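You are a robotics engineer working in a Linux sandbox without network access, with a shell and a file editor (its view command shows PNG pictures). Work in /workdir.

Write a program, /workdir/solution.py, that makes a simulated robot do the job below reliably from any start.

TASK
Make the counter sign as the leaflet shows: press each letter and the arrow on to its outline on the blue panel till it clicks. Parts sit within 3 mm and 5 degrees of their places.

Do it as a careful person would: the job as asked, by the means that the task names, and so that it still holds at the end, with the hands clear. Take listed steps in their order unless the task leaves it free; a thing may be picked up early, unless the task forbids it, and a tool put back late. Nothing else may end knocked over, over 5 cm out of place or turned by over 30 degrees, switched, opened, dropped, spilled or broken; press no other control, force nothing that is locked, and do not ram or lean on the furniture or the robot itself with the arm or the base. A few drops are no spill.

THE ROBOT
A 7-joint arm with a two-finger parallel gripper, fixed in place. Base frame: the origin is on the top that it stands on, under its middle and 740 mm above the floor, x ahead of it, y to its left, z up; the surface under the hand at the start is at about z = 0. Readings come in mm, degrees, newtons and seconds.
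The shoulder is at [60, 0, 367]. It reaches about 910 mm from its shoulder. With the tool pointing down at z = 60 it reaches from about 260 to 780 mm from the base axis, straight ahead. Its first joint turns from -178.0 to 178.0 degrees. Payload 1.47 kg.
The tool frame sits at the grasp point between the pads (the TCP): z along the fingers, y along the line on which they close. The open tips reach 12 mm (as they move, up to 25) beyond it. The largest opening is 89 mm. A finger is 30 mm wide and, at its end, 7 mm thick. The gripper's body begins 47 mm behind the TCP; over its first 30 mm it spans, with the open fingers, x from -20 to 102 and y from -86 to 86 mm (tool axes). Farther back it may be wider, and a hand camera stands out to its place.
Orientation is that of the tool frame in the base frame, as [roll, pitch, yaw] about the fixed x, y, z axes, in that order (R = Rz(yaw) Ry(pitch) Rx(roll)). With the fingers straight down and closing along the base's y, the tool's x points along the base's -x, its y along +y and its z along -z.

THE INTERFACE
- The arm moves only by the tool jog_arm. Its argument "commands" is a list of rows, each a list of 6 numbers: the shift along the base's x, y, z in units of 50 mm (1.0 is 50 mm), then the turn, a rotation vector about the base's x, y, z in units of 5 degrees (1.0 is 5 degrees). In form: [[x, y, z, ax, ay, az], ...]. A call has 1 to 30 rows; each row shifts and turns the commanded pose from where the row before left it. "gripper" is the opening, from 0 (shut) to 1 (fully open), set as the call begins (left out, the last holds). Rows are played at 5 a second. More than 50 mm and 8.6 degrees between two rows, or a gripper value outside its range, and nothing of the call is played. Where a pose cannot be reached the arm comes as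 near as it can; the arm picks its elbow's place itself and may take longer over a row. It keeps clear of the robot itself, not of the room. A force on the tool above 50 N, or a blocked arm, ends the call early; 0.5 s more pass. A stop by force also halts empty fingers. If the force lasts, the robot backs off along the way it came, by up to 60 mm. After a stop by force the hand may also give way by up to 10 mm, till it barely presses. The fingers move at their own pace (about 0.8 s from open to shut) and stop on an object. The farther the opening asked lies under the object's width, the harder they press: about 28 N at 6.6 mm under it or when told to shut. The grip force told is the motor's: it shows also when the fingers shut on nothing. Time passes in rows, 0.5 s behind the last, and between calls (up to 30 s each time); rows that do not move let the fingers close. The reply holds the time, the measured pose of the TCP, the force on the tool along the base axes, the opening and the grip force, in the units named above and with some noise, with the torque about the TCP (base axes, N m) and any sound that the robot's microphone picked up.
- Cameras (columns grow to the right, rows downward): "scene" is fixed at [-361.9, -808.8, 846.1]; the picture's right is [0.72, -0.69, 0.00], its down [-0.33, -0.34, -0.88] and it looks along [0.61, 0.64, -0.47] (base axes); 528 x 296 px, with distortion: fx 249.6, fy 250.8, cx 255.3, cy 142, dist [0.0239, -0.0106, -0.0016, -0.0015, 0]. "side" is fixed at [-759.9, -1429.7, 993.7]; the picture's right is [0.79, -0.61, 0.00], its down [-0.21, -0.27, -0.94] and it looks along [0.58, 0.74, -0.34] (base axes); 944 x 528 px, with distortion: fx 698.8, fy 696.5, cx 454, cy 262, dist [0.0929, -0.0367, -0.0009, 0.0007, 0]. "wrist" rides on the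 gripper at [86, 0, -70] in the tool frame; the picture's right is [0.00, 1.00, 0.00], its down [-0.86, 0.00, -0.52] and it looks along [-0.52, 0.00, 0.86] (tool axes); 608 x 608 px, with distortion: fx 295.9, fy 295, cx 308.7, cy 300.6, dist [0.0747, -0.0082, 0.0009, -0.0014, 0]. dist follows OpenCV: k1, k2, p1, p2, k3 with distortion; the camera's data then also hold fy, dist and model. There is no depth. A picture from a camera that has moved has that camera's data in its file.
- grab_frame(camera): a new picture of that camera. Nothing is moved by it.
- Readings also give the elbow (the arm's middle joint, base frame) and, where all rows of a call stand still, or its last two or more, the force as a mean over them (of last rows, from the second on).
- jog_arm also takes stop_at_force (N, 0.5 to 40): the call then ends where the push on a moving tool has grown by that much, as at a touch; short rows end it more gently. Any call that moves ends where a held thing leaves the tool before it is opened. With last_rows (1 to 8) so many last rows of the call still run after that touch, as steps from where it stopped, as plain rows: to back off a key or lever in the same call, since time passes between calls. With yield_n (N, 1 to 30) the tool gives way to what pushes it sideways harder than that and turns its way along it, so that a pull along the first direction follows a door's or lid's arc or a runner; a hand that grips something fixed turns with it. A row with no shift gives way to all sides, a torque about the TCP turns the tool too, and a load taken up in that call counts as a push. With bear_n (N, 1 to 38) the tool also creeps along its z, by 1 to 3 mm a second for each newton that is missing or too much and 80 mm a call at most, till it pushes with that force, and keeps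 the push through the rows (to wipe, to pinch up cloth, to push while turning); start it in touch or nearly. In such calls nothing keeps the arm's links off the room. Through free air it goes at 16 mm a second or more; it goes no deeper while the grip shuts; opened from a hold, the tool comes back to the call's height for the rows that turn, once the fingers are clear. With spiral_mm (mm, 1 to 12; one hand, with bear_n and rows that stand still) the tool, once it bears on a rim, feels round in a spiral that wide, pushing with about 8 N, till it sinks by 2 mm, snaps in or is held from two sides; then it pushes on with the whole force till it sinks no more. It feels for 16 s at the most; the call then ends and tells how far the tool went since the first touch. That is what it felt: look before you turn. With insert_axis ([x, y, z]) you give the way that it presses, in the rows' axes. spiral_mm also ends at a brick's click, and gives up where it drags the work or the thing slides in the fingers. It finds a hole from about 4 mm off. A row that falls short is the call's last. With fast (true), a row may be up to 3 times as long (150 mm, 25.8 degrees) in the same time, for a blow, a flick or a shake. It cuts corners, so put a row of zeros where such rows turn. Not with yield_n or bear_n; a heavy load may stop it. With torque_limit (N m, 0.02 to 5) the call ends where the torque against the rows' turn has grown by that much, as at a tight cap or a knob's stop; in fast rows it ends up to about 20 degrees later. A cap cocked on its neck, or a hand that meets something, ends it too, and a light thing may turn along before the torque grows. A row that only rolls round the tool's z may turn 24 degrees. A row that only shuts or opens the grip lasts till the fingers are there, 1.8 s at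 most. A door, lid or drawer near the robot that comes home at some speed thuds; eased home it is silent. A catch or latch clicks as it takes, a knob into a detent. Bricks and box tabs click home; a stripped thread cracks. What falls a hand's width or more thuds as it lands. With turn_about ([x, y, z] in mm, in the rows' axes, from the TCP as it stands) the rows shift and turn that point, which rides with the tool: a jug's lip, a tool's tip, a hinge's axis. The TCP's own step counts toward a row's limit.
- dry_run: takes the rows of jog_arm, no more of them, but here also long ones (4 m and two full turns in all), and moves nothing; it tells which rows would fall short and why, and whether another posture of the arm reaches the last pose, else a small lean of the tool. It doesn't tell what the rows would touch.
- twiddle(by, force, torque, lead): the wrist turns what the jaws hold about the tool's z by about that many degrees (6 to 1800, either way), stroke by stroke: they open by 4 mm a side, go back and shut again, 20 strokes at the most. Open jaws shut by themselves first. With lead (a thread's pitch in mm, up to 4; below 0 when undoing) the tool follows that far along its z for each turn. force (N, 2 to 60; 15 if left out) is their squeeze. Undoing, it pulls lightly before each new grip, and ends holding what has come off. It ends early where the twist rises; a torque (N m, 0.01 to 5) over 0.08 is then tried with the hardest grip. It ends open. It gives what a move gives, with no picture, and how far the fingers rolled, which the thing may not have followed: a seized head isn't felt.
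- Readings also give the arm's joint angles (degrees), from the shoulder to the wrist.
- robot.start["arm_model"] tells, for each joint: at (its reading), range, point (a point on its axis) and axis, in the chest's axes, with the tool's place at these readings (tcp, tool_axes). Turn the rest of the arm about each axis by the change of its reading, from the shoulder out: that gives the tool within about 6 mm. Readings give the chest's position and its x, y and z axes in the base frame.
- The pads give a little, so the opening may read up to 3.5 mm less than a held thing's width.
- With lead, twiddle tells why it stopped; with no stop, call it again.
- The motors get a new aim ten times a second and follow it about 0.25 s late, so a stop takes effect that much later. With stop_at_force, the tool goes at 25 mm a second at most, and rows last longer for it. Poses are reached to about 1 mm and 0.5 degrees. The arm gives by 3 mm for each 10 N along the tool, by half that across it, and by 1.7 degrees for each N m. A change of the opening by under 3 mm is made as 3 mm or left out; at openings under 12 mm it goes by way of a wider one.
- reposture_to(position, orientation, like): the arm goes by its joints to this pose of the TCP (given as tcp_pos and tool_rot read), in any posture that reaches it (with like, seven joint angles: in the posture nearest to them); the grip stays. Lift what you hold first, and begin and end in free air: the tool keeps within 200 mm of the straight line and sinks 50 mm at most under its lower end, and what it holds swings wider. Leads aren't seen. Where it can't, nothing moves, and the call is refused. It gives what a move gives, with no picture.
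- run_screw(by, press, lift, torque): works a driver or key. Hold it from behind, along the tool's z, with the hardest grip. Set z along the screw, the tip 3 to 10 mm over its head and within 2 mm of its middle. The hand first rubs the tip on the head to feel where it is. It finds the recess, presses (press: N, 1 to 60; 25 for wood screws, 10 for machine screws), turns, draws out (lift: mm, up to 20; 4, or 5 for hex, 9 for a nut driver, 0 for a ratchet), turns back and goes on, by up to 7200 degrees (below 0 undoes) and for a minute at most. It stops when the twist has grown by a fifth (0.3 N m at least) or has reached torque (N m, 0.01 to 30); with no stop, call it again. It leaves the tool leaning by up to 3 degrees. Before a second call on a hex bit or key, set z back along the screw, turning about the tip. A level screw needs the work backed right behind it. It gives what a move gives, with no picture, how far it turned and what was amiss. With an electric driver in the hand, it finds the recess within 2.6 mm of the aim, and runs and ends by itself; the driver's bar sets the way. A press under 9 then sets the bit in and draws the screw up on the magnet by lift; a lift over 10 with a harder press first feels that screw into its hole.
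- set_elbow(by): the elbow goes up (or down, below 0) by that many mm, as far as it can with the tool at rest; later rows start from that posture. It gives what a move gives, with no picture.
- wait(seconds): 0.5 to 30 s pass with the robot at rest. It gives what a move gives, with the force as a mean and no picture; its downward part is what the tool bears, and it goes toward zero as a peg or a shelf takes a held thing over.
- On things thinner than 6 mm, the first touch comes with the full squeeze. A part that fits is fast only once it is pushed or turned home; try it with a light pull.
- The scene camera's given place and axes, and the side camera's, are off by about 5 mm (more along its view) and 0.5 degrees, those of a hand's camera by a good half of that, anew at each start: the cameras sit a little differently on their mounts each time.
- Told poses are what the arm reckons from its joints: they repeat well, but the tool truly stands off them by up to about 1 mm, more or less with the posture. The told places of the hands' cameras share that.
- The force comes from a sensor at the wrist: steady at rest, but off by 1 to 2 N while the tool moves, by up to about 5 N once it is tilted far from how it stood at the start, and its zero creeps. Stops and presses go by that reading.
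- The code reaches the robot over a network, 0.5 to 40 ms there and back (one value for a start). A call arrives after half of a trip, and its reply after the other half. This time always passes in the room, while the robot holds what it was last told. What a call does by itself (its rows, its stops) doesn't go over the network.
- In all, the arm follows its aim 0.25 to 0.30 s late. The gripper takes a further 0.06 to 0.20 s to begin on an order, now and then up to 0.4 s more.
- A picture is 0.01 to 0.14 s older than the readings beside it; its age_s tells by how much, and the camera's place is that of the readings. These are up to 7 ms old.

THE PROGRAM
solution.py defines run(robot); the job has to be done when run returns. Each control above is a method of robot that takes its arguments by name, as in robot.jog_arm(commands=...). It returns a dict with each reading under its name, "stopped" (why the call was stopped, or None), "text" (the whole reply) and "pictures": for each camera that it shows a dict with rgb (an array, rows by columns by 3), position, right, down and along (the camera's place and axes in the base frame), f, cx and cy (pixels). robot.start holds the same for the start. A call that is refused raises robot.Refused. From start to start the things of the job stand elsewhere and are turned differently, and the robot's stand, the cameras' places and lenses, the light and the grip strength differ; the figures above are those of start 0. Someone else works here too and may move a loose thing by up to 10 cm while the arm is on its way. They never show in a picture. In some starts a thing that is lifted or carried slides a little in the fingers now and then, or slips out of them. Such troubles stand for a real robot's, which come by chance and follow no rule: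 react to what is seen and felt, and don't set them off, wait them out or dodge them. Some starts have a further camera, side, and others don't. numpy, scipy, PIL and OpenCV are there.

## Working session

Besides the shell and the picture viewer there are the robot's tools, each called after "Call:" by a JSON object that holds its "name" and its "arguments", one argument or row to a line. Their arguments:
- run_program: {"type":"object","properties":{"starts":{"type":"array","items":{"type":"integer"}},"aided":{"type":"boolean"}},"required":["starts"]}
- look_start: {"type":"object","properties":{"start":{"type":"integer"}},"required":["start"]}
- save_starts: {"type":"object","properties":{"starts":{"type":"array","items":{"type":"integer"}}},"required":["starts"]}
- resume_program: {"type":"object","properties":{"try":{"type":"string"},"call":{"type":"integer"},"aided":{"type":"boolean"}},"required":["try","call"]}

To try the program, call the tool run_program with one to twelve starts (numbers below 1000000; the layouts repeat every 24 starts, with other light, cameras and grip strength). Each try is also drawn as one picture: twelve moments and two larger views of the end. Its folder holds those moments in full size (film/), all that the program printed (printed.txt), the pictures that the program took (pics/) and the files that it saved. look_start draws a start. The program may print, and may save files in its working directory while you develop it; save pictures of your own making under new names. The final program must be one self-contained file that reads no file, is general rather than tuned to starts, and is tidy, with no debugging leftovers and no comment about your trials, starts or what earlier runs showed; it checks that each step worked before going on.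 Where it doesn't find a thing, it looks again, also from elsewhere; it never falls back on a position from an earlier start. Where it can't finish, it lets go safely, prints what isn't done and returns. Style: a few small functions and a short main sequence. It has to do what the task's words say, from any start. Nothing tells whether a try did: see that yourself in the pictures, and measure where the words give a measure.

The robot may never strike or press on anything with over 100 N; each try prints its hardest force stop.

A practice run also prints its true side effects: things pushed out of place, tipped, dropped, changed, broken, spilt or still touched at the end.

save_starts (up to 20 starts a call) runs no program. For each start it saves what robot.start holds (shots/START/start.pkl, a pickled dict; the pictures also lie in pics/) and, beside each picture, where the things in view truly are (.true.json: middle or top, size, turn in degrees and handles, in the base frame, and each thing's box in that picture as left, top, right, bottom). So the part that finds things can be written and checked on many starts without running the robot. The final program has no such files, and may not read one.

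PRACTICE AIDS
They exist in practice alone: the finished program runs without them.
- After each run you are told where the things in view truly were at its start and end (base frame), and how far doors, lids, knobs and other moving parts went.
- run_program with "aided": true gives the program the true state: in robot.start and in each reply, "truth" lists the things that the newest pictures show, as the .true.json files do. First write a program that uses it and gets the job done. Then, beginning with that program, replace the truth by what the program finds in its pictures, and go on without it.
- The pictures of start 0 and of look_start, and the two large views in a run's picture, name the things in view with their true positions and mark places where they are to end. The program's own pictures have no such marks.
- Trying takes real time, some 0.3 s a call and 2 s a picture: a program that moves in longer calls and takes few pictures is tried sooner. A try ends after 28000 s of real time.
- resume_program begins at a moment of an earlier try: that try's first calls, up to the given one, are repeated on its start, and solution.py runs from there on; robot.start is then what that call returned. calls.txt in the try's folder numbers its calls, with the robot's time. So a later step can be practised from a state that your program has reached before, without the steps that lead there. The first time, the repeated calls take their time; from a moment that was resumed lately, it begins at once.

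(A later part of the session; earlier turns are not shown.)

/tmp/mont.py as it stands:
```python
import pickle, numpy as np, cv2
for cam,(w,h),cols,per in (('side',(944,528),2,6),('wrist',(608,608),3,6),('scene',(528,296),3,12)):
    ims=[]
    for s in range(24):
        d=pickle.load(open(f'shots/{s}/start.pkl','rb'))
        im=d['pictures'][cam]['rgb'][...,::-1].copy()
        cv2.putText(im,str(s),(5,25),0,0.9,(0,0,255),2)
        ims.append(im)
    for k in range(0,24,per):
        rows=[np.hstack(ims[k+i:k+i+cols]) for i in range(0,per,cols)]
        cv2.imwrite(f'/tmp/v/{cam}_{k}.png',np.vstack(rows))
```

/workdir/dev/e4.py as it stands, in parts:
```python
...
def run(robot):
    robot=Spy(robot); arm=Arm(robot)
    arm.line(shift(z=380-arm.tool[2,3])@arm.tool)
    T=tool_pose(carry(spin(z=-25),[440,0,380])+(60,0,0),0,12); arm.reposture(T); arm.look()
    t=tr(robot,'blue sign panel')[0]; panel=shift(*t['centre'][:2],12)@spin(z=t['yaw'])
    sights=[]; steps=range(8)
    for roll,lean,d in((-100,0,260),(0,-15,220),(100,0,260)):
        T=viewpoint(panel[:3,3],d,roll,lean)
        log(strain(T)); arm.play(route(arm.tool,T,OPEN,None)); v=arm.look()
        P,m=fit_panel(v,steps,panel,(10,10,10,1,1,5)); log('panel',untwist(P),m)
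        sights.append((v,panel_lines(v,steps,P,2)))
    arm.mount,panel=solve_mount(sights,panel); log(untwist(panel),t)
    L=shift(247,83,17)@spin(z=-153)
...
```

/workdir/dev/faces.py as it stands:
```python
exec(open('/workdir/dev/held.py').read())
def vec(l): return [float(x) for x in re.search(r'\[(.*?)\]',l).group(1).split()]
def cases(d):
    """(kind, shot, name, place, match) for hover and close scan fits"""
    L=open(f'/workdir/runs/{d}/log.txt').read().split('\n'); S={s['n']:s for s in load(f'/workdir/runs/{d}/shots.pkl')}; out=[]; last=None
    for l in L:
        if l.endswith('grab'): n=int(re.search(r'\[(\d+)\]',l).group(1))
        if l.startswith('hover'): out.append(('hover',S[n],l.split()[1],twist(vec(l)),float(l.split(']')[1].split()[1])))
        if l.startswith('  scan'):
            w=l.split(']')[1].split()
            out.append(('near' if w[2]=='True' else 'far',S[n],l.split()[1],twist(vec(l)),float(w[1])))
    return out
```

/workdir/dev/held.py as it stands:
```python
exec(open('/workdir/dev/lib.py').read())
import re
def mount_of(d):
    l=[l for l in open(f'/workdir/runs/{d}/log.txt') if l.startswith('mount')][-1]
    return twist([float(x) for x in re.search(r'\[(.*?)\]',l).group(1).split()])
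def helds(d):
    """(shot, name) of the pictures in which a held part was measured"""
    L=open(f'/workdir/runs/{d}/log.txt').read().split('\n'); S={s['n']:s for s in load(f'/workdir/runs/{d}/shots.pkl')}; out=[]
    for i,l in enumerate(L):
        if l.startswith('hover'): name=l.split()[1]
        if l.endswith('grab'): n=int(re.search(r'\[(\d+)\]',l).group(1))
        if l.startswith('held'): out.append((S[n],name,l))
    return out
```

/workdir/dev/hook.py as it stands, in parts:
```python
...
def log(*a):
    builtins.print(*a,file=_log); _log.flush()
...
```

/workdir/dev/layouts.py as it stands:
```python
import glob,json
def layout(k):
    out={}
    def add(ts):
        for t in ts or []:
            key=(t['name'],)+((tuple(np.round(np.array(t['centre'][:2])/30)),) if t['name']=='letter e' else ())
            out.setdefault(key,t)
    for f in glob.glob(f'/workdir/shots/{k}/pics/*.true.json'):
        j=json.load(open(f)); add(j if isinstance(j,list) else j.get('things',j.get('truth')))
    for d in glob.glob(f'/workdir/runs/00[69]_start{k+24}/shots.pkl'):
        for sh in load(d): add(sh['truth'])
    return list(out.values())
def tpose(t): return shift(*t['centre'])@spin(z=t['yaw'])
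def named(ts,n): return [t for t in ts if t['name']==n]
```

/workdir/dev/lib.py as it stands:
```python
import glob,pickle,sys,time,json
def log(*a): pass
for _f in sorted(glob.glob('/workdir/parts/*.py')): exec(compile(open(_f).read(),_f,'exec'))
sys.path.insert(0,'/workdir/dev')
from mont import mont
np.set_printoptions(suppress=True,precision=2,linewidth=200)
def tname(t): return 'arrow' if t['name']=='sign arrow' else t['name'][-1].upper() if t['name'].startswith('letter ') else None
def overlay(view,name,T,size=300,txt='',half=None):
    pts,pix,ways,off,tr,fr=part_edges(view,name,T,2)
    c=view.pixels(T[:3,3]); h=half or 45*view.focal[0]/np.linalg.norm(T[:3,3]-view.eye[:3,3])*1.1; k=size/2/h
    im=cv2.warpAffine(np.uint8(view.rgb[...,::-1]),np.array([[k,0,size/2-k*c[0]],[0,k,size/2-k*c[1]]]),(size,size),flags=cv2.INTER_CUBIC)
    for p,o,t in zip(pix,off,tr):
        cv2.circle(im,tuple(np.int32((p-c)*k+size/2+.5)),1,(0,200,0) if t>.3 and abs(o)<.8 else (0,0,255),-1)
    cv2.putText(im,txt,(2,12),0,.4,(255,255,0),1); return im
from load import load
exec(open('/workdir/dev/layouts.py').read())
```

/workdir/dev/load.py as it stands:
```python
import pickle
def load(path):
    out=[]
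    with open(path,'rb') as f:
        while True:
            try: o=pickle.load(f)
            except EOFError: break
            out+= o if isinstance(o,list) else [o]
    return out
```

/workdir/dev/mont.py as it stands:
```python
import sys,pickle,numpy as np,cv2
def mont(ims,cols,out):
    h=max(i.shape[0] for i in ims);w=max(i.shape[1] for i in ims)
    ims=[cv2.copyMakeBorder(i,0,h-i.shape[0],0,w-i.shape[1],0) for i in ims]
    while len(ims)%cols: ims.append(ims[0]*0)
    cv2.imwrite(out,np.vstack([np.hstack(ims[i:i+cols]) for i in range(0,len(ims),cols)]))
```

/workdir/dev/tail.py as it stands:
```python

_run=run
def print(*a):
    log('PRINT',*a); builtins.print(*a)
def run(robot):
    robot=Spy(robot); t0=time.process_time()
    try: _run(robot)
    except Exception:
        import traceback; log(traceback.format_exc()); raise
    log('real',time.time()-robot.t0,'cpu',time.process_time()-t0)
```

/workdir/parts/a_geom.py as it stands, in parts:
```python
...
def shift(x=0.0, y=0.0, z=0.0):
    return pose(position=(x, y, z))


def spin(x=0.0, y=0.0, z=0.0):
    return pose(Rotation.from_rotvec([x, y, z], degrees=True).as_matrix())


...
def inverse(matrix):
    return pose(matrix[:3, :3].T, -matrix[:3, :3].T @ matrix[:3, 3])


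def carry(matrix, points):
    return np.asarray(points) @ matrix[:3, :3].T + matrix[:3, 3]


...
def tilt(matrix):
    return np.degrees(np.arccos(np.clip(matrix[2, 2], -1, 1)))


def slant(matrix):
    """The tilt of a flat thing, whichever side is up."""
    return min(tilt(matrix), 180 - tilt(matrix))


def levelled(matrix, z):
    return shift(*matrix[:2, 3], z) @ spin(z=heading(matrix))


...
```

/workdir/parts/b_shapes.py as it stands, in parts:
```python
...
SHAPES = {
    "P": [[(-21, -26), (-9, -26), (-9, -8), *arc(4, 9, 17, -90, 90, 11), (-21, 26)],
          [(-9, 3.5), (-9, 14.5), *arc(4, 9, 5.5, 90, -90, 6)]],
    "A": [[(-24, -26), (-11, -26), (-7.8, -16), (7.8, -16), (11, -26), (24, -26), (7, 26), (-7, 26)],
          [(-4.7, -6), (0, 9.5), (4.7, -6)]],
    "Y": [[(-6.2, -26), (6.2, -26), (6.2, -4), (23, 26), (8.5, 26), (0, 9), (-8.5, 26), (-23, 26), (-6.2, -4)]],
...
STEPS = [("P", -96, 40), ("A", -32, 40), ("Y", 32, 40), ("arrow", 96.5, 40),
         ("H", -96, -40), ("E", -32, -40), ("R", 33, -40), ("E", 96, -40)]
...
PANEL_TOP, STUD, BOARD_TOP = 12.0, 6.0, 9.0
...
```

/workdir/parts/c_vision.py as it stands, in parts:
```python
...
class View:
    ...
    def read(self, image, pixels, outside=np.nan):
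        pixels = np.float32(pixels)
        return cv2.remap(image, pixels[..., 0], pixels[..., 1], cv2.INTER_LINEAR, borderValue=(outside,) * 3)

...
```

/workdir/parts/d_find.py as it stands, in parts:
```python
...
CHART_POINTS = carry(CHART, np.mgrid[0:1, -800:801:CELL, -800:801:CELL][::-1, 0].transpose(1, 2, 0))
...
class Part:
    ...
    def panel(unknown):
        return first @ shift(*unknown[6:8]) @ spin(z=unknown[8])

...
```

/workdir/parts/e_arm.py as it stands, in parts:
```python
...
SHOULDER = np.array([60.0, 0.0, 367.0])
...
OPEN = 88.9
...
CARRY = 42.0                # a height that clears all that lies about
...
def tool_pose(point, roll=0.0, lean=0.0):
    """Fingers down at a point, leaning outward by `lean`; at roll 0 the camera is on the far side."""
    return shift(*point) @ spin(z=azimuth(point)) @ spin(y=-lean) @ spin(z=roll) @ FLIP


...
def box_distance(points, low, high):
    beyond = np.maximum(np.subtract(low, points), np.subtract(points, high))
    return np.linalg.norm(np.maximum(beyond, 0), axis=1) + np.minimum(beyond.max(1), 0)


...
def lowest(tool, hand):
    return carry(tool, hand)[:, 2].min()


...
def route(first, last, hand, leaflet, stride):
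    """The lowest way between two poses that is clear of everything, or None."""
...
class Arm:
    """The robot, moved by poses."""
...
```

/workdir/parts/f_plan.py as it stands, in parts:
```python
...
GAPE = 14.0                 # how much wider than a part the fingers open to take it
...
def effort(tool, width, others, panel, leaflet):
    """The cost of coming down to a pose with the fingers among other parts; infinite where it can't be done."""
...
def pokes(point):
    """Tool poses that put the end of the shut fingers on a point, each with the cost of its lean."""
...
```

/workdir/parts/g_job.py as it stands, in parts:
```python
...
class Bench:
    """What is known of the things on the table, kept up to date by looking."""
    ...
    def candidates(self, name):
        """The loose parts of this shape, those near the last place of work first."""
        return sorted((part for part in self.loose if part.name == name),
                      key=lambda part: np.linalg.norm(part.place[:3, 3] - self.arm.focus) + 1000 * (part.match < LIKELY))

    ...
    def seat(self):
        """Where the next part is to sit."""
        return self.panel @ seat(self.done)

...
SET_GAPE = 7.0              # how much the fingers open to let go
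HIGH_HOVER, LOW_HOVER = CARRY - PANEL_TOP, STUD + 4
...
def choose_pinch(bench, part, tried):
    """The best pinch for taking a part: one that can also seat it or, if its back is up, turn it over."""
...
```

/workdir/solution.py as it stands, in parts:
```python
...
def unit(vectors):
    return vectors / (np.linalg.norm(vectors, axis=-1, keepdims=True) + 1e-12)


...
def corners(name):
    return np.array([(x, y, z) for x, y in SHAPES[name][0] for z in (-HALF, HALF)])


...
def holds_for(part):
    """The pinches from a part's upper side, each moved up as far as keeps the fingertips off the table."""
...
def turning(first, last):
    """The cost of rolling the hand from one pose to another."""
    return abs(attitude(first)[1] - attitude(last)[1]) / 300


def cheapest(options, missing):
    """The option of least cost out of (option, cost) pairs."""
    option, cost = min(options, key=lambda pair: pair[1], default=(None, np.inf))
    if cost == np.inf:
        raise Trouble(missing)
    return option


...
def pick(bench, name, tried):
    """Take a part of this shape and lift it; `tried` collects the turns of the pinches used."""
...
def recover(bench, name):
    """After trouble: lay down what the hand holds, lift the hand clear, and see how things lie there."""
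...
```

```bash
cd /workdir && cat > dev/plan.py <<'E'
exec(open('/workdir/dev/lib.py').read())
class FakeArm:
    def __init__(s): s.tool=tool_pose([400,0,200]); s.hold=None; s.width=OPEN; s.focus=SHOULDER
    shape=Arm.shape
def world(k):
    L=layout(k); b=Bench(FakeArm()); p=named(L,'blue sign panel')[0]; b.panel=levelled(tpose(p),PANEL_TOP)
    lf=named(L,'counter sign leaflet')[0]; b.leaflet=levelled(tpose(lf),0)
    if carry(inverse(b.leaflet),b.panel[:3,3])[1]>0: b.leaflet=b.leaflet@spin(z=180)
    boards=[t for t in L if 'board' in t['name'] and 'letter' in t['name']]
    for t in L:
        n=tname(t)
        if n and n in SHAPES:
            T=tpose(t)
            if t['centre'][2]<16.6 and boards:
                B=min(boards,key=lambda q:np.linalg.norm(np.subtract(q['centre'],t['centre']))); loc=carry(inverse(tpose(B)),t['centre'])
                ax=np.argmax(np.abs(loc[:2])); d=tpose(B)[:3,ax]*np.sign(loc[ax]); T=shift(*t['centre'])@spin(*np.cross([0,0,1],d)*18)@spin(z=t['yaw'])
            b.loose.append(Part(n,T,1,True))
    b.bare=np.ones(CHART_POINTS.shape[:2])
    for B in boards: b.bare[box_distance(carry(inverse(tpose(B)),CHART_POINTS.reshape(-1,3)),(-100,-100,-50),(100,100,50)).reshape(b.bare.shape)<0]=0
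    return b
if __name__=='__main__':
  for k in map(int,sys.argv[1:]):
    b=world(k); out=[]
    for st,(n,_,_) in enumerate(STEPS):
        b.done=st; part=b.candidates(n)[0]
        try:
            p=choose_pinch(b,part,[]); g=part.place@p.tool; take=b.effort(g,p.width+GAPE,part); s=b.effort(b.seat()@p.tool,p.width+SET_GAPE,part)
            b.arm.hold=p.tool; b.arm.width=p.width; ok=s==np.inf or route(shift(z=CARRY-lowest(g,b.arm.shape()))@g,shift(z=HIGH_HOVER)@b.seat()@p.tool,b.arm.shape(),b.leaflet,30) is not None
            t=min(c+effort(tl,0,[],b.panel,b.leaflet) for tl,c in pokes(carry(b.seat(),[0,0,8])))
            out.append(f"{n[0]}{'~' if tilt(part.place)>5 else ''}:{slant(p.tool):.0f} {take:.0f}/{s:.0f}/{t:.0f}{'' if ok else ' NOROUTE'}")
            b.arm.hold=None; b.arm.tool=b.seat()@p.tool if s<np.inf else g
        except Trouble as e: out.append(f"{n}: NONE{part.place[:3,3]}")
        b.loose.remove(part); b.arm.focus=part.place[:3,3]
    print(k,' | '.join(out),flush=True)
E
time (python3 dev/plan.py 0 1 2 3 4 5 6 7 8 9 10 11 > /tmp/a.txt & python3 dev/plan.py 12 13 14 15 16 17 18 19 20 21 22 23 > /tmp/b.txt; wait); cat /tmp/a.txt /tmp/b.txt
```

```text
0 P:12 1/1/0 | A~:0 1/0/0 | Y:0 0/0/0 | a:0 0/0/0 | H~:12 2/3/3 | E:0 0/1/1 | R:0 0/0/0 | E:0 1/0/0
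1 P:0 0/0/0 | A:0 0/0/0 | Y:22 3/1/0 | a:12 0/0/0 | H:0 0/0/0 | E:0 1/0/0 | R:32 4/4/0 | E:0 0/1/0
2 P:0 0/0/0 | A:0 0/0/0 | Y:24 2/1/0 | a:0 0/0/0 | H:12 4/0/0 | E:12 1/1/0 | R:32 4/3/0 | E:0 0/0/0
3 P:0 1/0/0 | A:0 0/0/0 | Y:0 0/0/0 | a:0 0/0/0 | H~:52 4/7/0 | E:22 2/2/0 | R:12 0/0/0 | E:0 0/0/0
4 P:0 0/0/0 | A:0 0/1/0 | Y:0 1/0/0 | a~:12 1/3/0 | H:22 1/inf/0 | E:12 1/1/0 | R:22 4/1/0 | E:0 0/0/0
5 P:0 0/0/0 | A:0 0/1/0 | Y:0 0/0/0 | a:0 0/0/0 | H:0 0/0/0 | E:0 0/1/0 | R:0 0/0/0 | E~:12 0/0/0
6 P:0 0/0/0 | A:0 0/1/0 | Y:0 0/0/0 | a~:12 1/0/0 | H~:12 1/2/3 | E:0 0/1/0 | R~:12 0/0/0 | E:0 1/0/0
7 P:0 0/0/0 | A:0 1/0/0 | Y:0 0/1/0 | a:0 0/0/0 | H:22 1/1/0 | E:12 1/0/0 | R:12 0/1/0 | E:0 0/0/0
8 P:0 0/0/0 | A:0 0/0/0 | Y:12 0/0/0 | a:0 0/0/0 | H~:62 6/inf/0 | E:12 1/0/0 | R:12 0/0/0 | E:0 0/0/0
9 P:0 0/0/0 | A:0 0/0/0 | Y:0 0/0/0 | a:0 0/0/0 | H:22 2/1/0 | E:22 2/1/0 | R:0 0/0/0 | E:0 0/1/0
10 P:0 0/0/0 | A~:0 1/0/0 | Y:0 0/0/0 | a~:0 1/0/0 | H:0 0/0/0 | E:0 0/0/0 | R:12 1/0/1 | E:12 1/1/4
11 P:0 0/0/0 | A:0 1/0/0 | Y:12 0/0/0 | a:0 1/0/0 | H~:12 1/2/0 | E:12 0/0/0 | R:12 4/0/0 | E:0 0/1/0
12 P:0 0/0/0 | A:0 0/0/0 | Y~:52 4/7/0 | a:0 0/0/0 | H:22 2/1/0 | E:0 0/0/0 | R:24 2/2/0 | E:0 0/0/0
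13 P:0 0/0/0 | A:0 0/0/0 | Y:12 0/0/0 | a~:12 1/0/0 | H:0 0/0/0 | E~:12 0/0/0 | R:12 0/0/0 | E:0 0/0/0
14 P:0 1/0/0 | A:0 0/1/0 | Y:12 1/0/0 | a:0 0/1/0 | H:32 4/4/0 | E:12 2/2/0 | R:12 1/0/0 | E:0 0/0/0
15 P:0 0/0/0 | A:0 2/0/0 | Y:0 0/0/0 | a:12 1/1/0 | H:0 0/0/0 | E~:12 0/0/0 | R:12 1/0/0 | E:0 0/0/0
16 P:12 0/0/0 | A:0 0/0/0 | Y~:0 4/0/0 | a:12 0/0/0 | H:22 2/1/0 | E:22 2/2/0 | R:22 4/1/0 | E:0 1/0/0
17 P:0 0/0/0 | A:0 0/2/0 | Y:0 0/0/0 | a:0 0/0/0 | H~:32 3/4/0 | E:0 0/0/0 | R:12 1/0/0 | E~:12 0/0/0
18 P:0 0/0/0 | A:0 0/0/0 | Y:12 1/0/0 | a:0 0/0/0 | H:0 0/0/0 | E:0 0/0/0 | R:12 1/0/0 | E:0 0/0/0
19 P:32 3/3/0 | A:0 0/0/0 | Y:0 0/2/0 | a:0 0/0/0 | H:12 1/0/0 | E:12 1/0/0 | R:0 1/1/0 | E~:12 0/0/0
20 P:0 0/1/0 | A:0 0/0/0 | Y:12 1/1/0 | a:0 0/1/0 | H:22 2/3/0 | E~:32 1/3/0 | R:12 0/0/0 | E:0 0/1/0
21 P:0 0/0/0 | A:0 0/2/0 | Y:22 4/1/0 | a:12 0/1/0 | H:22 2/2/0 | E~:32 1/3/0 | R:24 4/1/0 | E:12 1/2/0
22 P:0 0/0/0 | A:0 0/0/0 | Y:0 0/0/0 | a~:0 1/0/0 | H:0 0/0/0 | E:0 1/0/0 | R:0 0/0/0 | E:12 1/0/0
23 P~:12 1/1/0 | A:0 0/0/0 | Y~:24 1/2/0 | a:0 0/0/0 | H:42 5/4/0 | E:22 2/2/0 | R:0 0/0/0 | E:0 0/1/0
real	0m56.926s
user	1m50.731s
sys	0m0.472s
```

```bash
cd /workdir && cat > dev/spoil.py <<'E'

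_fit_step,_choose,_ways=fit_step,choose_pinch,resting_ways
def steep(bench,part,tried):
    return cheapest(((p,bench.effort(part.place@p.tool,p.width+GAPE,part)+p.cost+(0 if slant(p.tool)>61 else 25)+turning(bench.arm.tool,part.place@p.tool)) for p in holds_for(part)),'none')
def wrong_ways(name,hold):
    angles=[125,115,105,95,-125,-115,-105,-95,0]
    for angle,yaw in product(angles,range(0,360,30)):
        place=spin(z=yaw)@spin(*angle*unit(hold[:3,1]*(1,1,0)))
        yield shift(z=-lowest(place,corners(name)))@place,((180-abs(angle))/30)**2
def fit_step(bench,name):
    global choose_pinch,resting_ways
    choose_pinch,resting_ways=steep,wrong_ways
    log('SPOIL',name)
    try: pick(bench,name,[])
    except Trouble as t: log('spoil failed',t)
    recover(bench,name)
    choose_pinch,resting_ways=_choose,_ways
    log('SPOILT',name)
    _fit_step(bench,name)
E
cat parts/*.py dev/hook.py dev/spoil.py dev/tail.py > solution.py
```

```text
(no output)
```

Call:
{"name": "run_program", "arguments": {
  "starts": [55,57],
  "aided": true
}}

```text
start 55: the program ran to its end; ended at 1491 s after 851 calls; force stops 0; side effects: pay leaflet on the floor; picture: runs/012_start55/film.png
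truly, at the start (base frame, mm): blue sign panel middle [367.0, -406.0, 9.0], turned -174.0 degrees; letter p middle [379.0, -592.0, 17.0], turned -175.0 degrees; letter a middle [259.0, -621.0, 17.0], turned 86.0 degrees; letter y middle [292.0, -199.0, 17.0], turned -78.0 degrees; sign arrow middle [357.0, -80.0, 17.0], turned -159.0 degrees; letter h middle [340.0, -713.0, 17.0], turned -138.0 degrees; letter e middle [246.0, -712.0, 17.0], turned 110.0 degrees; letter r middle [274.0, -61.0, 17.0], turned 14.0 degrees; letter e middle [369.0, -157.0, 17.0], turned 50.0 degrees; counter sign leaflet middle [67.0, -382.0, 133.0], turned 97.0 degrees
truly, at the end (base frame, mm): blue sign panel middle [367.0, -406.0, 9.0], turned -174.0 degrees; letter p middle [466.0, -435.0, 20.0], turned -174.0 degrees; letter a middle [403.0, -442.0, 20.0], turned -174.0 degrees; letter y middle [339.0, -449.0, 20.0], turned -173.0 degrees; sign arrow middle [275.0, -456.0, 20.0], turned -174.0 degrees; letter h middle [458.0, -355.0, 20.0], turned -174.0 degrees; letter e middle [267.0, -377.0, 20.0], turned -174.0 degrees; letter r middle [329.0, -370.0, 20.0], turned -174.0 degrees; letter e middle [394.0, -362.0, 20.0], turned -174.0 degrees; left letter board middle [306.0, -662.0, 5.0], turned 93.0 degrees; right letter board middle [301.0, -134.0, 5.0], turned 94.0 degrees
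truly, parts that move: brown spares carton left bottom flap turns from 90 (shut) to 0 (open) degrees: 0 at the start, 0 to 0 on the way, 0 at the end; brown spares carton front bottom flap turns from 90 (shut) to 0 (open) degrees: 0 at the start, 0 to 0 on the way, 0 at the end; brown spares carton back bottom flap turns from 90 (shut) to 0 (open) degrees: 0 at the start, 0 to 0 on the way, 0 at the end
Y: a pose is out of reach
Y: it stood on its edge
Y: a pose is out of reach
Y: a pose is out of reach
Y: it cannot be seated as it is held
Y: it cannot be seated as it is held
Y: it cannot be seated as it is held
Y: it stood on its edge
arrow: it stood on its edge
arrow: a pose is out of reach
arrow: it cannot be seated as it is held
arrow: it cannot be seated as it is held
arrow: it cannot be seated as it is held
arrow: it stood on its edge
E: it stood on its edge
E: it stood on its edge
The sign is made: all parts have clicked home.

start 57: the program ran to its end; ended at 1346 s after 787 calls; force stops 0; side effects: none; picture: runs/012_start57/film.png
truly, at the start (base frame, mm): blue sign panel middle [559.0, -71.0, 9.0], turned 143.0 degrees; letter p middle [720.0, -197.0, 17.0], turned 34.0 degrees; letter a middle [670.0, -294.0, 17.0], turned 128.0 degrees; letter y middle [343.0, 33.0, 17.0], turned 141.0 degrees; sign arrow middle [322.0, 192.0, 17.0], turned 68.0 degrees; letter h middle [813.0, -252.0, 17.0], turned -175.0 degrees; letter e middle [716.0, -390.0, 17.0], turned 85.0 degrees; letter r middle [293.0, 121.0, 17.0], turned 49.0 degrees; letter e middle [428.0, 87.0, 17.0], turned 60.0 degrees; counter sign leaflet middle [307.0, -239.0, 133.0], turned 126.0 degrees; right letter board middle [343.0, 95.0, 5.0], turned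 135.0 degrees
truly, at the end (base frame, mm): blue sign panel middle [559.0, -71.0, 9.0], turned 143.0 degrees; letter p middle [612.0, -160.0, 20.0], turned 143.0 degrees; letter a middle [561.0, -122.0, 20.0], turned 143.0 degrees; letter y middle [510.0, -84.0, 20.0], turned 144.0 degrees; sign arrow middle [458.0, -45.0, 20.0], turned 143.0 degrees; letter h middle [660.0, -96.0, 20.0], turned 143.0 degrees; letter e middle [590.0, 128.0, 8.0], turned -30.0 degrees; letter r middle [557.0, -19.0, 20.0], turned 143.0 degrees; letter e middle [609.0, -58.0, 20.0], turned 143.0 degrees; right letter board middle [343.0, 95.0, 5.0], turned 135.0 degrees; left letter board middle [732.0, -294.0, 5.0], turned 135.0 degrees; counter sign leaflet middle [307.0, -239.0, 133.0], turned 126.0 degrees
truly, parts that move: brown spares carton left bottom flap turns from 90 (shut) to 0 (open) degrees: 0 at the start, 0 to 0 on the way, 0 at the end; brown spares carton front bottom flap turns from 90 (shut) to 0 (open) degrees: 0 at the start, 0 to 0 on the way, 0 at the end; brown spares carton back bottom flap turns from 90 (shut) to 0 (open) degrees: 0 at the start, 0 to 0 on the way, 0 at the end
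A: the part slipped out of the fingers
Y: the part slipped out of the fingers
H: it stood on its edge
H: it stood on its edge
H: it stood on its edge
H: it stood on its edge
E: it stood on its edge
E: it stood on its edge
E: it stood on its edge
E: it stood on its edge
E: it stood on its edge
E: the part slipped out of the fingers
E: it cannot be seated as it is held
E: it cannot be seated as it is held
E: it cannot be seated as it is held
E: it is out of reach
E: it is out of reach
E: a pose is out of reach
E: a pose is out of reach
E: a pose is out of reach
E: a pose is out of reach
E: a pose is out of reach
E: a pose is out of reach
E: a pose is out of reach
E: a pose is out of reach
E: a pose is out of reach
Stopped: E could not be fitted. Not done: E
```

```bash
cd /workdir && ls runs | tail -3 && grep -v "^  \[" runs/012_start55/log.txt | grep -E "^(SPOIL |spoil|pinch|hover|lay|PRINT|  scan .* (1[0-9][0-9]|[4-9][0-9]) [01]\.)" | sed 's/np.float64//g; s/array//g; s/\([0-9]\.[0-9][0-9]\)[0-9]*/\1/g; s/  */ /g' | cut -c1-120 | head -90
```

```text
011_start54
012_start55
012_start57
SPOIL P
 scan P [ 404.46 -432.39 16.98 -8.43 -93.76 -11.85] 94 0.38 False 0
pinch 90 61.99 42.0 0.70 (([-24.04, -57.28, -0. ]), (-22.70))
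hover P [ 378.25 -592.78 18.46 0.08 -0.13 -174.74] 0 0.77 1.02 0.38
pinch 90 61.99 42.0 0.70 (([-24.27, -57.15, -0. ]), (-23.06))
lay [ 588. -320. 8. 0. 0. -150.] 1.20e-06 (([-30.17, -53.95, -0. ]), (-29.42))
pinch 90 0.0 42.0 0.18 (([0.03, 0.04, 0. ]), (-28.06))
hover P [ 590.01 -321.18 8.35 0.04 0.17 -149.91] 0 0.86 2.93 0.24
pinch 90 0.0 42.0 0.18 (([0.11, 0.07, 0. ]), (-28.33))
SPOIL A
pinch 150 61.99 60.53 2.62 (([-50.04, -36.59, 0. ]), (-51.44))
hover A [ 259.19 -620.74 20.16 2.13 0.4 86.18] 2 0.78 2.10 0.46
pinch 150 61.99 60.53 2.62 (([-49.64, -37.03, -0. ]), (-51.04))
lay [ 588. -320. 8. -0. -0. 150.] 0.0 (([-30.46, -53.93, 0. ]), (-29.54))
pinch 180 0.0 52.0 0.01 (([ 0.09, 0.19, -0. ]), (1.28))
hover A [ 588.84 -321.09 9.28 0.31 -0.22 149.86] 0 0.89 3.68 0.11
pinch 180 0.0 52.0 0.01 (([0.09, 0.26, 0. ]), (1.12))
SPOIL Y
 scan Y [ 326.5 -328.27 15.52 -20.66 110.09 94.99] 94 0.29 False 0
pinch 150 61.99 59.63 2.94 (([55.5 , 27.32, 0. ]), (116.12))
hover Y [ 292.45 -199.99 17.45 -0.02 0.01 -77.7 ] 0 0.82 0.31 0.32
pinch 150 61.99 59.63 2.94 (([55.74, 27.12, 0. ]), (115.92))
lay [ 492. -224. 33.57 -110.07 0.81 -87.35] 94.99 (([-26.8 , 18.54, 0. ]), (55.31))
 scan Y [ 490.5 -326.56 15.59 -38.87 80.61 1.47] 89 0.28 False 0
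 scan Y [ 484.09 -219.19 11.42 59.96 18.58 -157.21] 43 0.46 False 0
 scan Y [ 484.1 -219.24 10.69 -121.18 -47.14 -119.53] 95 0.56 False 1
 scan Y [ 490.03 -325.51 16.77 -41.31 74.61 2.28] 85 0.25 False 0
 scan Y [ 484.13 -218.77 10.58 62.85 16.75 -153.45] 46 0.48 False 0
 scan Y [ 483.76 -218.25 8.13 -56.41 -66.56 134.15] 65 0.42 False 1
 scan Y [ 505.79 -379.36 17.72 -27.57 -162.9 16.08] 162 0.29 False 0
 scan Y [ 486.2 -222.4 14.95 68.76 -31.3 -65.04] 71 0.41 False 0
 scan Y [ 492.12 -230.4 14.94 66.95 -64.3 -27.27] 92 0.46 False 0
 scan Y [ 487.83 -219.61 13.36 -51.15 -6.36 -125.49] 41 0.36 False 1
 scan Y [ 485.56 -218.39 15.82 63.64 -9.46 -133.78] 49 0.53 False 0
 scan Y [ 230.13 -353.28 16.11 -6.23 -65.3 13.91] 65 0.37 False 0
 scan Y [ 487.43 -217.7 10.75 -59.09 -19.34 -132.71] 48 0.49 False 1
 scan Y [ 487.1 -217.74 11.6 -59.24 -19.47 -132.66] 48 0.48 False 0
 scan Y [ 485.97 -218.18 13.03 108.7 8.18 -100.02] 90 0.56 False 1
 scan Y [ 492.15 -230.73 15.2 66.74 -64.58 -27.26] 92 0.46 False 0
 scan Y [ 485.02 -330.98 17.31 9.13 39.12 26.21] 40 0.18 False 0
 scan Y [ 486.42 -218.78 21.78 111.74 17.62 -104.42] 91 0.51 False 0
 scan Y [ 258.59 -451.49 17.79 96.27 2.15 -71.56] 88 0.28 False 0
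PRINT Y: a pose is out of reach
 scan Y [ 486.27 -218.35 13.37 109.07 9.69 -99.94] 91 0.79 True 1
PRINT Y: it stood on its edge
 scan Y [ 490.27 -326.04 16.72 -42.79 73.51 2.91] 85 0.28 False 0
 scan Y [ 511.5 -206.21 12.47 160.95 65.67 -17.96] 167 0.82 True 0
pinch 30 61.99 59.63 2.94 (([ 29.77, -41.79, 0. ]), (44.14))
hover Y [ 511.7 -206.25 8.35 162.35 65.52 4.08] 174 0.92 4.12 14.46
pinch 300 61.99 40.53 1.15 (([45.69, 35.06, -0. ]), (131.43))
PRINT Y: a pose is out of reach
 scan Y [ 511.04 -205.75 7.57 165.95 67.24 -0.57] 179 0.75 True 1
pinch 330 61.99 59.63 3.15 (([60.28, 9.53, 0. ]), (99.32))
hover Y [ 511.37 -204.32 9.42 -158.43 -64.68 -4.29] 171 0.81 2.36 10.29
pinch 150 61.99 59.63 2.94 (([-53.15, -4.38, 0. ]), (-81.39))
PRINT Y: a pose is out of reach
 scan Y [ 511.54 -205.07 8.71 -166.82 -67.53 0.3 ] 180 0.79 True 1
pinch 90 61.99 46.0 3.13 (([-22.26, -57.76, -0. ]), (-20.88))
hover Y [ 511.04 -205.67 7.58 -166.76 -67.36 -0.08] 180 0.84 1.36 0.28
pinch 90 61.99 46.0 3.29 (([-22.09, -57.8 , -0. ]), (-21.03))
PRINT Y: it cannot be seated as it is held
lay [ 524. -224. 8. -173.55 -47.76 0. ] 180.0 (([-33.71, -51.94, 0. ]), (-33.29))
 scan Y [ 525.95 -226.43 11.49 -173.43 -47.92 0.03] 180 0.86 True 0
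pinch 330 61.99 59.63 2.94 (([61.97, -2.74, -0. ]), (87.39))
hover Y [ 524.88 -225.69 8.64 173.4 47.83 0.18] 180 0.76 3.13 0.24
pinch 330 61.99 59.63 2.94 (([61.92, -2.95, -0. ]), (87.46))
PRINT Y: it cannot be seated as it is held
lay [ 556. -192. 8. 180. -1.25 -0. ] 179.99 (([ 48.49, -38.82, 0. ]), (51.75))
 scan Y [ 559.64 -192.8 11.49 -179.43 2.92 2.8 ] 178 0.82 True 0
pinch 300 61.99 40.53 1.15 (([61.05, -7.79, -0. ]), (80.68))
hover Y [ 557.51 -192.23 8.31 179.97 -3.08 0.01] 180 0.82 3.86 1.87
pinch 300 61.99 40.53 1.15 (([61.35, -8.94, -0. ]), (81.71))
PRINT Y: it cannot be seated as it is held
lay [ 556. -224. 26.22 89.59 -24.03 -71.57] 84.99 (([-26.47, 19.87, -0. ]), (53.06))
 scan Y [ 552.42 -225.17 14.03 58.51 6.83 -146.23] 43 0.48 False 0
 scan Y [ 553.27 -225.09 13.31 107.11 12.68 -97.2 ] 90 0.65 True 1
PRINT Y: it stood on its edge
pinch 180 0.0 52.0 0.02 (([ 0.02, 0.15, -0. ]), (72.61))
hover Y [ 574.42 -213.49 7.76 -0.21 -0.04 -129.75] 0 0.86 3.56 0.19
pinch 180 0.0 52.0 0.11 (([-0.14, 0.09, 0. ]), (72.78))
SPOIL arrow
pinch 42 61.99 38.42 1.34 (([-59.62, 16.81, 0. ]), (-105.60))
hover arrow [ 356.8 -80.88 16.28 -0.17 -0.2 -159.52] 0 0.59 3.69 0.65
pinch 42 61.99 38.42 1.34 (([-59.73, 17.3 , -0. ]), (-106.14))
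lay [396. 32. 18.09 33.95 104.7 -87.35] 94.99 (([32.57, 5.84, -0. ]), (-79.83))
 scan arrow [396.53 31.48 18.49 -44.42 -54.41 -90.84] 62 0.44 False 0
 scan arrow [396.37 31.72 17.78 -44.86 -53.37 -89.85] 62 0.44 False 0
 scan arrow [398.04 30.97 20.21 29.03 100.59 -96.63] 88 0.5 False 0
 scan arrow [397.98 32.42 20.13 -52.66 98.65 107.11] 90 0.75 True 1
PRINT arrow: it stood on its edge
```

View /workdir/runs/012_start55/film.png

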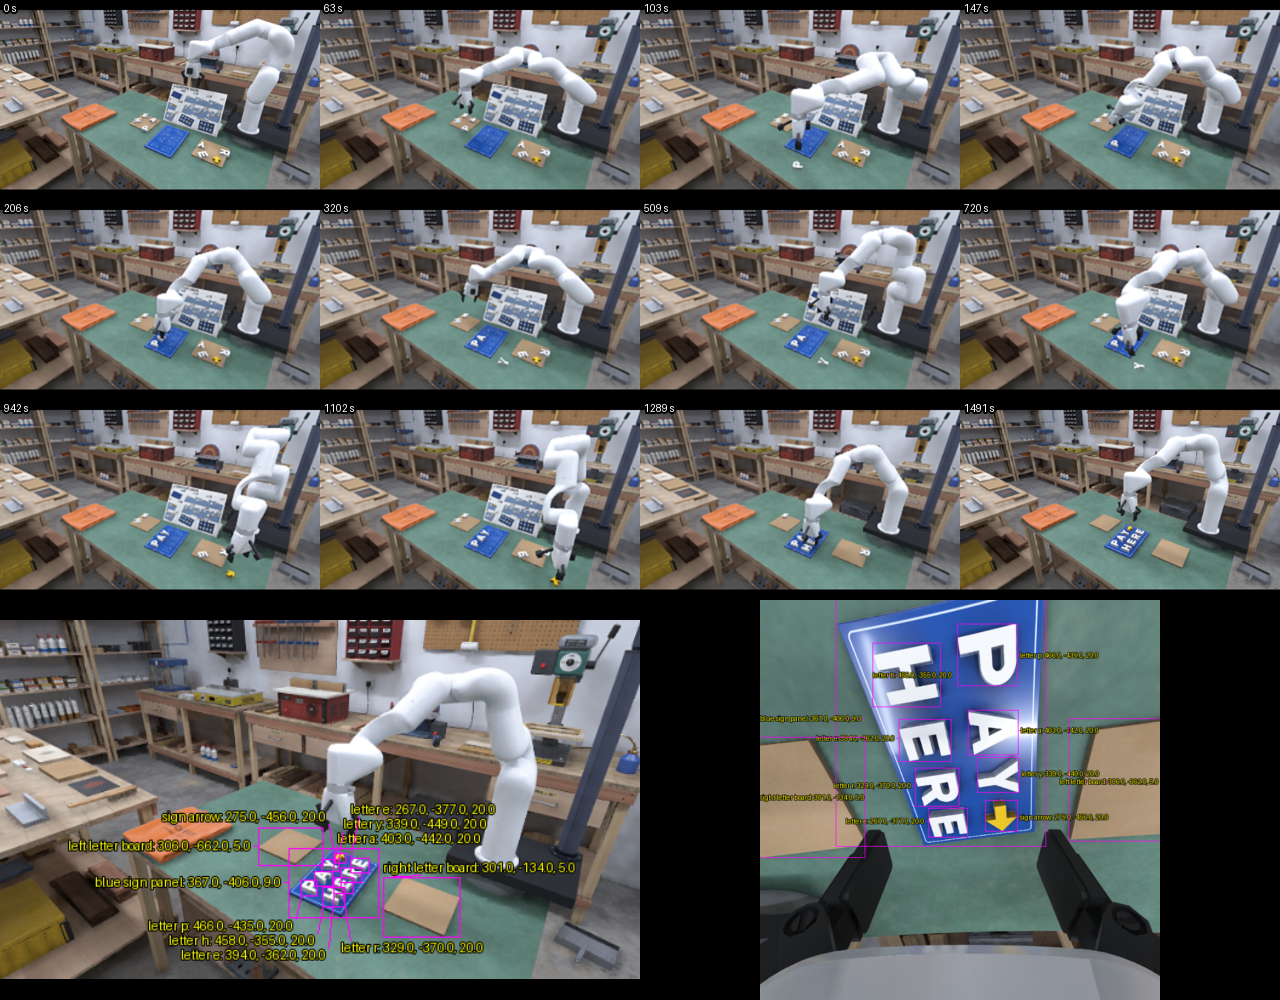

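```bash
cd /workdir && cat dev/kin.py; cat > /tmp/p.py <<'E'
exec(open('/workdir/dev/faces.py').read())
last=None
for sh in load('/workdir/runs/012_start55/shots.pkl'):
    t=named(sh['truth'] or [],'counter sign leaflet')
    cur=(tuple(t[0]['centre']),t[0]['yaw']) if t else None
    if cur and cur!=last: print(sh['n'],sh['reply']['t'],cur); last=cur
    if cur: n=(sh['n'],sh['reply']['t'])
print('last seen',n)
E
python3 /tmp/p.py; grep -n "heard" runs/012_start55/log.txt | grep -v snap | cut -c1-300 | head; grep -n "SPOIL " runs/012_start55/log.txt
```

```text
from scipy.optimize import least_squares
PT=np.array([[60,0,367],[60,0,367],[60,0,660],[112.5,0,660],[35,0,1002.5],[35,0,1002.5],[-41,0,1099.5]],float)
AX=np.array([[0,0,1],[0,1,0],[0,0,1],[0,1,0],[0,0,1],[0,1,0],[0,0,1]],float)
TCP0=np.array([-41,0,1249.3]); R0=np.diag([-1.,-1,1])
LO=np.array([-175,-116,-175,-3,-175,-95,-175.]); HI=np.array([175,118,175,181,175,178,175.])
def fk(q):
    R=np.eye(3); t=np.zeros(3); pts=[]
    for p,a,x in zip(PT,AX,np.radians(q)):
        pts.append(R@p+t); r=Rot.from_rotvec(a*x).as_matrix()
        t=t+R@(p-r@p); R=R@r
    return R@TCP0+t,R@R0,np.array(pts)
def ik(p,R,q0=None):
    az=np.degrees(np.arctan2(p[1],p[0]-60)); yaw=np.degrees(np.arctan2(R[1,0],R[0,0]))
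    q0=np.array([az,20,0,110,0,50,np.clip((az-yaw+180)%360-180,-170,170)]) if q0 is None else np.array(q0,float)
    def f(q):
        pp,RR,_=fk(q); return np.r_[pp-p,200*Rot.from_matrix(RR@R.T).as_rotvec(),0.002*(q-q0)*[1,1,10,1,1,1,1]]
    s=least_squares(f,q0,bounds=(LO,HI)); return s.x,np.linalg.norm(s.fun[:6])
def repost(a,p,R,q0=None):
    q,e=ik(np.array(p,float),R,q0)
    try:
        a.take(a.robot.reposture_to(position=list(map(float,p)),orientation=list(Rot.from_matrix(R).as_euler('xyz',degrees=True)),like=list(q)))
        print('repost',p,q,round(e,2),'->',a.say())
    except a.robot.Refused as ex: print('refused',p,q,e,ex)
3 3.7 ((67.0, -382.0, 133.0), 97.0)
last seen (598, 1127.3)
919:  [615] jog_ {'commands': 1} t=1150.2 p=[333.7, -699.9, 98.8] r=[179.7, -59.3, -47.9] F=[0.8, -0.1, -0.1] M=[-0.01, 0.06, -0.08] w=0.0/21.9 q=[73, -79, -129, 90, -2, -20, -62] mean force: [0.83, -0.05, -0.14] | heard: thud, thud | stops so far: 1
40:SPOIL P
129:SPOIL A
205:SPOIL Y
657:SPOIL arrow
913:SPOIL H
977:SPOIL E
1083:SPOIL R
1144:SPOIL E
```

```bash
cd /workdir && sed -n '893,922p' runs/012_start55/log.txt | sed 's/np.float64//g; s/array//g; s/ M=\[[^]]*\]//; s/ mean force.*\]//; s/\([0-9]\.[0-9][0-9]\)[0-9]*/\1/g' | cut -c1-290; echo; grep -n "out of reach" -B1 runs/012_start55/log.txt | grep -v "set_ " | sed 's/ M=\[[^]]*\]//; s/ F=\[[^]]*\]//' | cut -c1-300 | head -20
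```

```text
  [596] jog_ {'commands': 3} t=1125.9 p=[275.2, -462.1, 104.6] r=[179.9, -0.6, -82.5] F=[-0.3, 0.1, -0.2] w=53.9/0.1 q=[87, -32, -152, 119, -26, 35, 36] 
  [597] jog_ {'commands': 1, 'gripper': 1.0} t=1127.3 p=[275.0, -462.1, 104.4] r=[179.9, -0.5, -82.5] F=[0.1, 0.2, -0.2] w=88.9/0.0 q=[87, -32, -152, 119, -26, 35, 36]
  [598] grab
panel [ 366.59 -406.23   12.35    0.04   -0.05 -173.52] 0.82
offset 3 [-0.18  0.98  2.44  0.13  0.1   0.47] 0.85
  [599] jog_ {'commands': 1, 'gripper': 0.0} t=1129.5 p=[275.0, -462.1, 104.3] r=[179.9, -0.5, -82.5] F=[0.1, 0.2, -0.2] w=0.0/21.0 q=[87, -32, -152, 119, -26, 35, 36]
  [600] jog_ {'commands': 1} t=1130.3 p=[278.1, -457.0, 78.3] r=[179.6, -0.2, -84.7] F=[-0.2, 0.4, 0.2] w=0.0/21.2 q=[89, -35, -154, 118, -29, 32, 41] 
  [601] set_ {'by': 250} t=1131.3 p=[278.6, -456.5, 78.5] r=[179.7, -0.2, -84.7] F=[-0.1, 0.3, -0.1] w=0.0/21.2 q=[98, -33, -163, 119, -20, 30, 34] out of reach, approached as far as the arm can: row 1
  [602] jog_ {'commands': 9, 'stop_at_force': 5} t=1133.8 p=[278.0, -457.3, 53.9] r=[-179.9, 0.0, -84.7] F=[0.1, 0.1, 0.1] w=0.0/21.8 q=[91, -39, -156, 118, -30, 30, 41] stopped in row 9: the force on the tool changed by as much as was asked; the commanded pose now lies on the row's line, 
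touch [ 0.75  0.28 -0.75  0.1   0.    0.25] 1.20e-06
  [603] jog_ {'commands': 2} t=1134.8 p=[278.5, -457.2, 53.8] r=[-180.0, 0.0, -84.7] F=[-1.2, 0.8, 4.0] w=0.0/21.9 q=[91, -39, -156, 118, -30, 30, 41] 
  [604] jog_ {'commands': 2} t=1135.7 p=[278.7, -457.6, 53.8] r=[-180.0, 0.0, -84.7] F=[-1.6, 3.4, 10.5] w=0.0/22.0 q=[91, -39, -156, 117, -30, 30, 41] 
  [605] jog_ {'commands': 2} t=1136.7 p=[278.7, -457.5, 53.7] r=[-180.0, -0.1, -84.7] F=[-2.4, 3.0, 13.9] w=0.0/21.6 q=[91, -39, -156, 118, -31, 30, 42] 
  [606] jog_ {'commands': 2} t=1137.6 p=[278.7, -457.5, 53.7] r=[-180.0, -0.1, -84.7] F=[-3.5, 4.7, 18.3] w=0.0/22.1 q=[91, -39, -156, 117, -31, 30, 42] 
  [607] jog_ {'commands': 2} t=1138.5 p=[278.7, -457.5, 53.6] r=[-180.0, -0.1, -84.8] F=[-3.9, 6.1, 24.1] w=0.0/21.8 q=[91, -39, -156, 118, -31, 30, 42] 
  [608] jog_ {'commands': 2} t=1139.5 p=[278.7, -457.5, 53.6] r=[180.0, -0.2, -84.8] F=[-3.9, 6.2, 27.6] w=0.0/22.3 q=[91, -39, -156, 118, -31, 29, 42] 
  [609] jog_ {'commands': 2} t=1140.5 p=[278.7, -457.4, 53.5] r=[180.0, -0.3, -84.8] F=[-3.9, 6.6, 31.1] w=0.0/22.5 q=[91, -39, -156, 118, -31, 29, 42] 
  [610] jog_ {'commands': 2} t=1141.4 p=[278.2, -457.2, 52.8] r=[-179.9, -0.3, -84.7] F=[-4.0, 6.5, 34.4] w=0.0/22.0 q=[91, -39, -156, 118, -31, 29, 42] heard: snap
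pressed [0.67 0.07 0.35 0.1  0.3  0.25] [-4.   6.5 34.4] 1
  [611] jog_ {'commands': 4} t=1142.9 p=[274.6, -451.5, 99.1] r=[-179.9, 0.1, -84.6] F=[0.0, 0.3, -0.4] w=0.0/21.6 q=[86, -32, -151, 120, -27, 34, 39] 
SPOIL H
pinch 270 61.99 42.00 0.44 (([ 21.76, -57.97,   0.  ]), (21.69))
  [612] jog_ {'commands': 5} t=1145.9 p=[304.8, -579.6, 96.1] r=[-168.4, -29.0, -69.2] F=[0.2, 0.3, -0.1] w=0.0/22.2 q=[82, -47, -155, 111, -40, -1, 22] 
  [613] set_ {'by': 250} t=1147.7 p=[304.0, -580.0, 95.5] r=[-168.4, -29.0, -69.3] F=[0.2, -0.2, -0.2] w=0.0/22.0 q=[94, -43, -158, 112, 31, -2, -38] out of reach, approached as far as the arm can: row 1
  [614] jog_ {'commands': 5} t=1149.5 p=[332.4, -700.0, 97.6] r=[179.6, -59.1, -48.0] F=[0.3, 0.0, -1.4] w=0.0/21.0 q=[73, -79, -129, 90, -2, -20, -62] the forearm leant on something, up to 30 N | stops so far: 1 | stopped in row 5: the arm was blocked; the commanded pose is now the measur
spoil failed the arm was stopped on its way
  [615] jog_ {'commands': 1} t=1150.2 p=[333.7, -699.9, 98.8] r=[179.7, -59.3, -47.9] F=[0.8, -0.1, -0.1] w=0.0/21.9 q=[73, -79, -129, 90, -2, -20, -62] | heard: thud, thud | stops so far: 1
  [616] jog_ {'commands': 1, 'gripper': 1.0} t=1151.8 p=[333.7, -699.9, 98.6] r=[179.7, -59.3, -47.9] F=[0.9, -0.1, -0.2] w=88.9/0.0 q=[73, -79, -129, 90, -2, -20, -62] | stops so far: 1
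  [617] jog_ {'commands': 8} t=1154.0 p=[324.4, -681.8, 167.2] r=[174.6, -10.9, -42.7] F=[0.2, 0.3, -0.4] w=88.9/0.0 q=[108, -55, -174, 65, -6, 48, -23] stops so far: 1
  [618] grab

48-  [23] jog_ {'commands': 7} t=72.3 p=[377.2, -591.0, 128.9] r=[159.9, -27.1, -46.0] w=88.9/0.1 q=[-31, 47, -29, 105, 20, 4, -15] 
50-  [25] jog_ {'commands': 6} t=75.8 p=[379.9, -590.2, 92.8] r=[-180.0, -62.3, -84.0] w=88.9/0.0 q=[-9, 80, -55, 111, 11, -29, 64] 
--
66-  [36] jog_ {'commands': 7} t=90.3 p=[490.5, -444.2, 69.9] r=[-179.7, -61.8, -72.7] w=42.0/28.4 q=[-18, 65, -13, 109, 48, -49, 4] 
68-  [38] jog_ {'commands': 6} t=92.9 p=[587.9, -318.0, 70.0] r=[-179.8, -61.7, -60.7] w=42.0/28.1 q=[-4, 65, -9, 107, 54, -50, -2] 
--
74-  [44] jog_ {'commands': 8} t=102.9 p=[586.9, -317.8, 172.4] r=[-179.8, 0.1, -56.0] w=88.9/0.1 q=[7, 53, -54, 87, 46, 64, -1] 
--
131-  [81] jog_ {'commands': 5} t=145.4 p=[372.2, -523.5, 90.8] r=[172.3, -30.5, -97.7] w=0.0/17.9 q=[-12, 54, -43, 109, 12, 17, 50] 
133-  [83] jog_ {'commands': 5} t=148.6 p=[267.7, -619.9, 91.6] r=[175.5, -61.8, -120.5] w=0.0/18.4 q=[-18, 70, -52, 98, -40, 22, 121] 
--
160-  [102] jog_ {'commands': 4} t=176.8 p=[589.9, -322.4, 85.4] r=[180.0, 0.4, -29.8] w=88.9/0.1 q=[-52, 52, 26, 87, -28, 48, 14] 
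--
174-  [112] jog_ {'commands': 8} t=188.2 p=[403.6, -442.6, 68.3] r=[-179.7, 0.0, 6.4] w=52.1/27.5 q=[-76, 44, 26, 104, -29, 38, -40] 
--
318-  [197] jog_ {'commands': 8} t=397.0 p=[723.0, -328.3, 154.6] r=[-179.8, -25.0, -26.3] w=88.9/0.1 q=[-50, 56, 32, 78, -45, 31, 25] 
--
323-  [202] jog_ {'commands': 8} t=403.8 p=[314.8, 11.0, 172.1] r=[-179.8, 0.1, 2.2] w=88.9/0.0 q=[-26, -30, 35, 170, 27, 39, -19] 
--
330-  [206] jog_ {'commands': 7} t=417.7 p=[184.9, -172.7, 279.7] r=[-179.6, 0.0, -82.4] w=88.9/0.0 q=[-22, -62, -29, 165, -26, 76, 53] 
```

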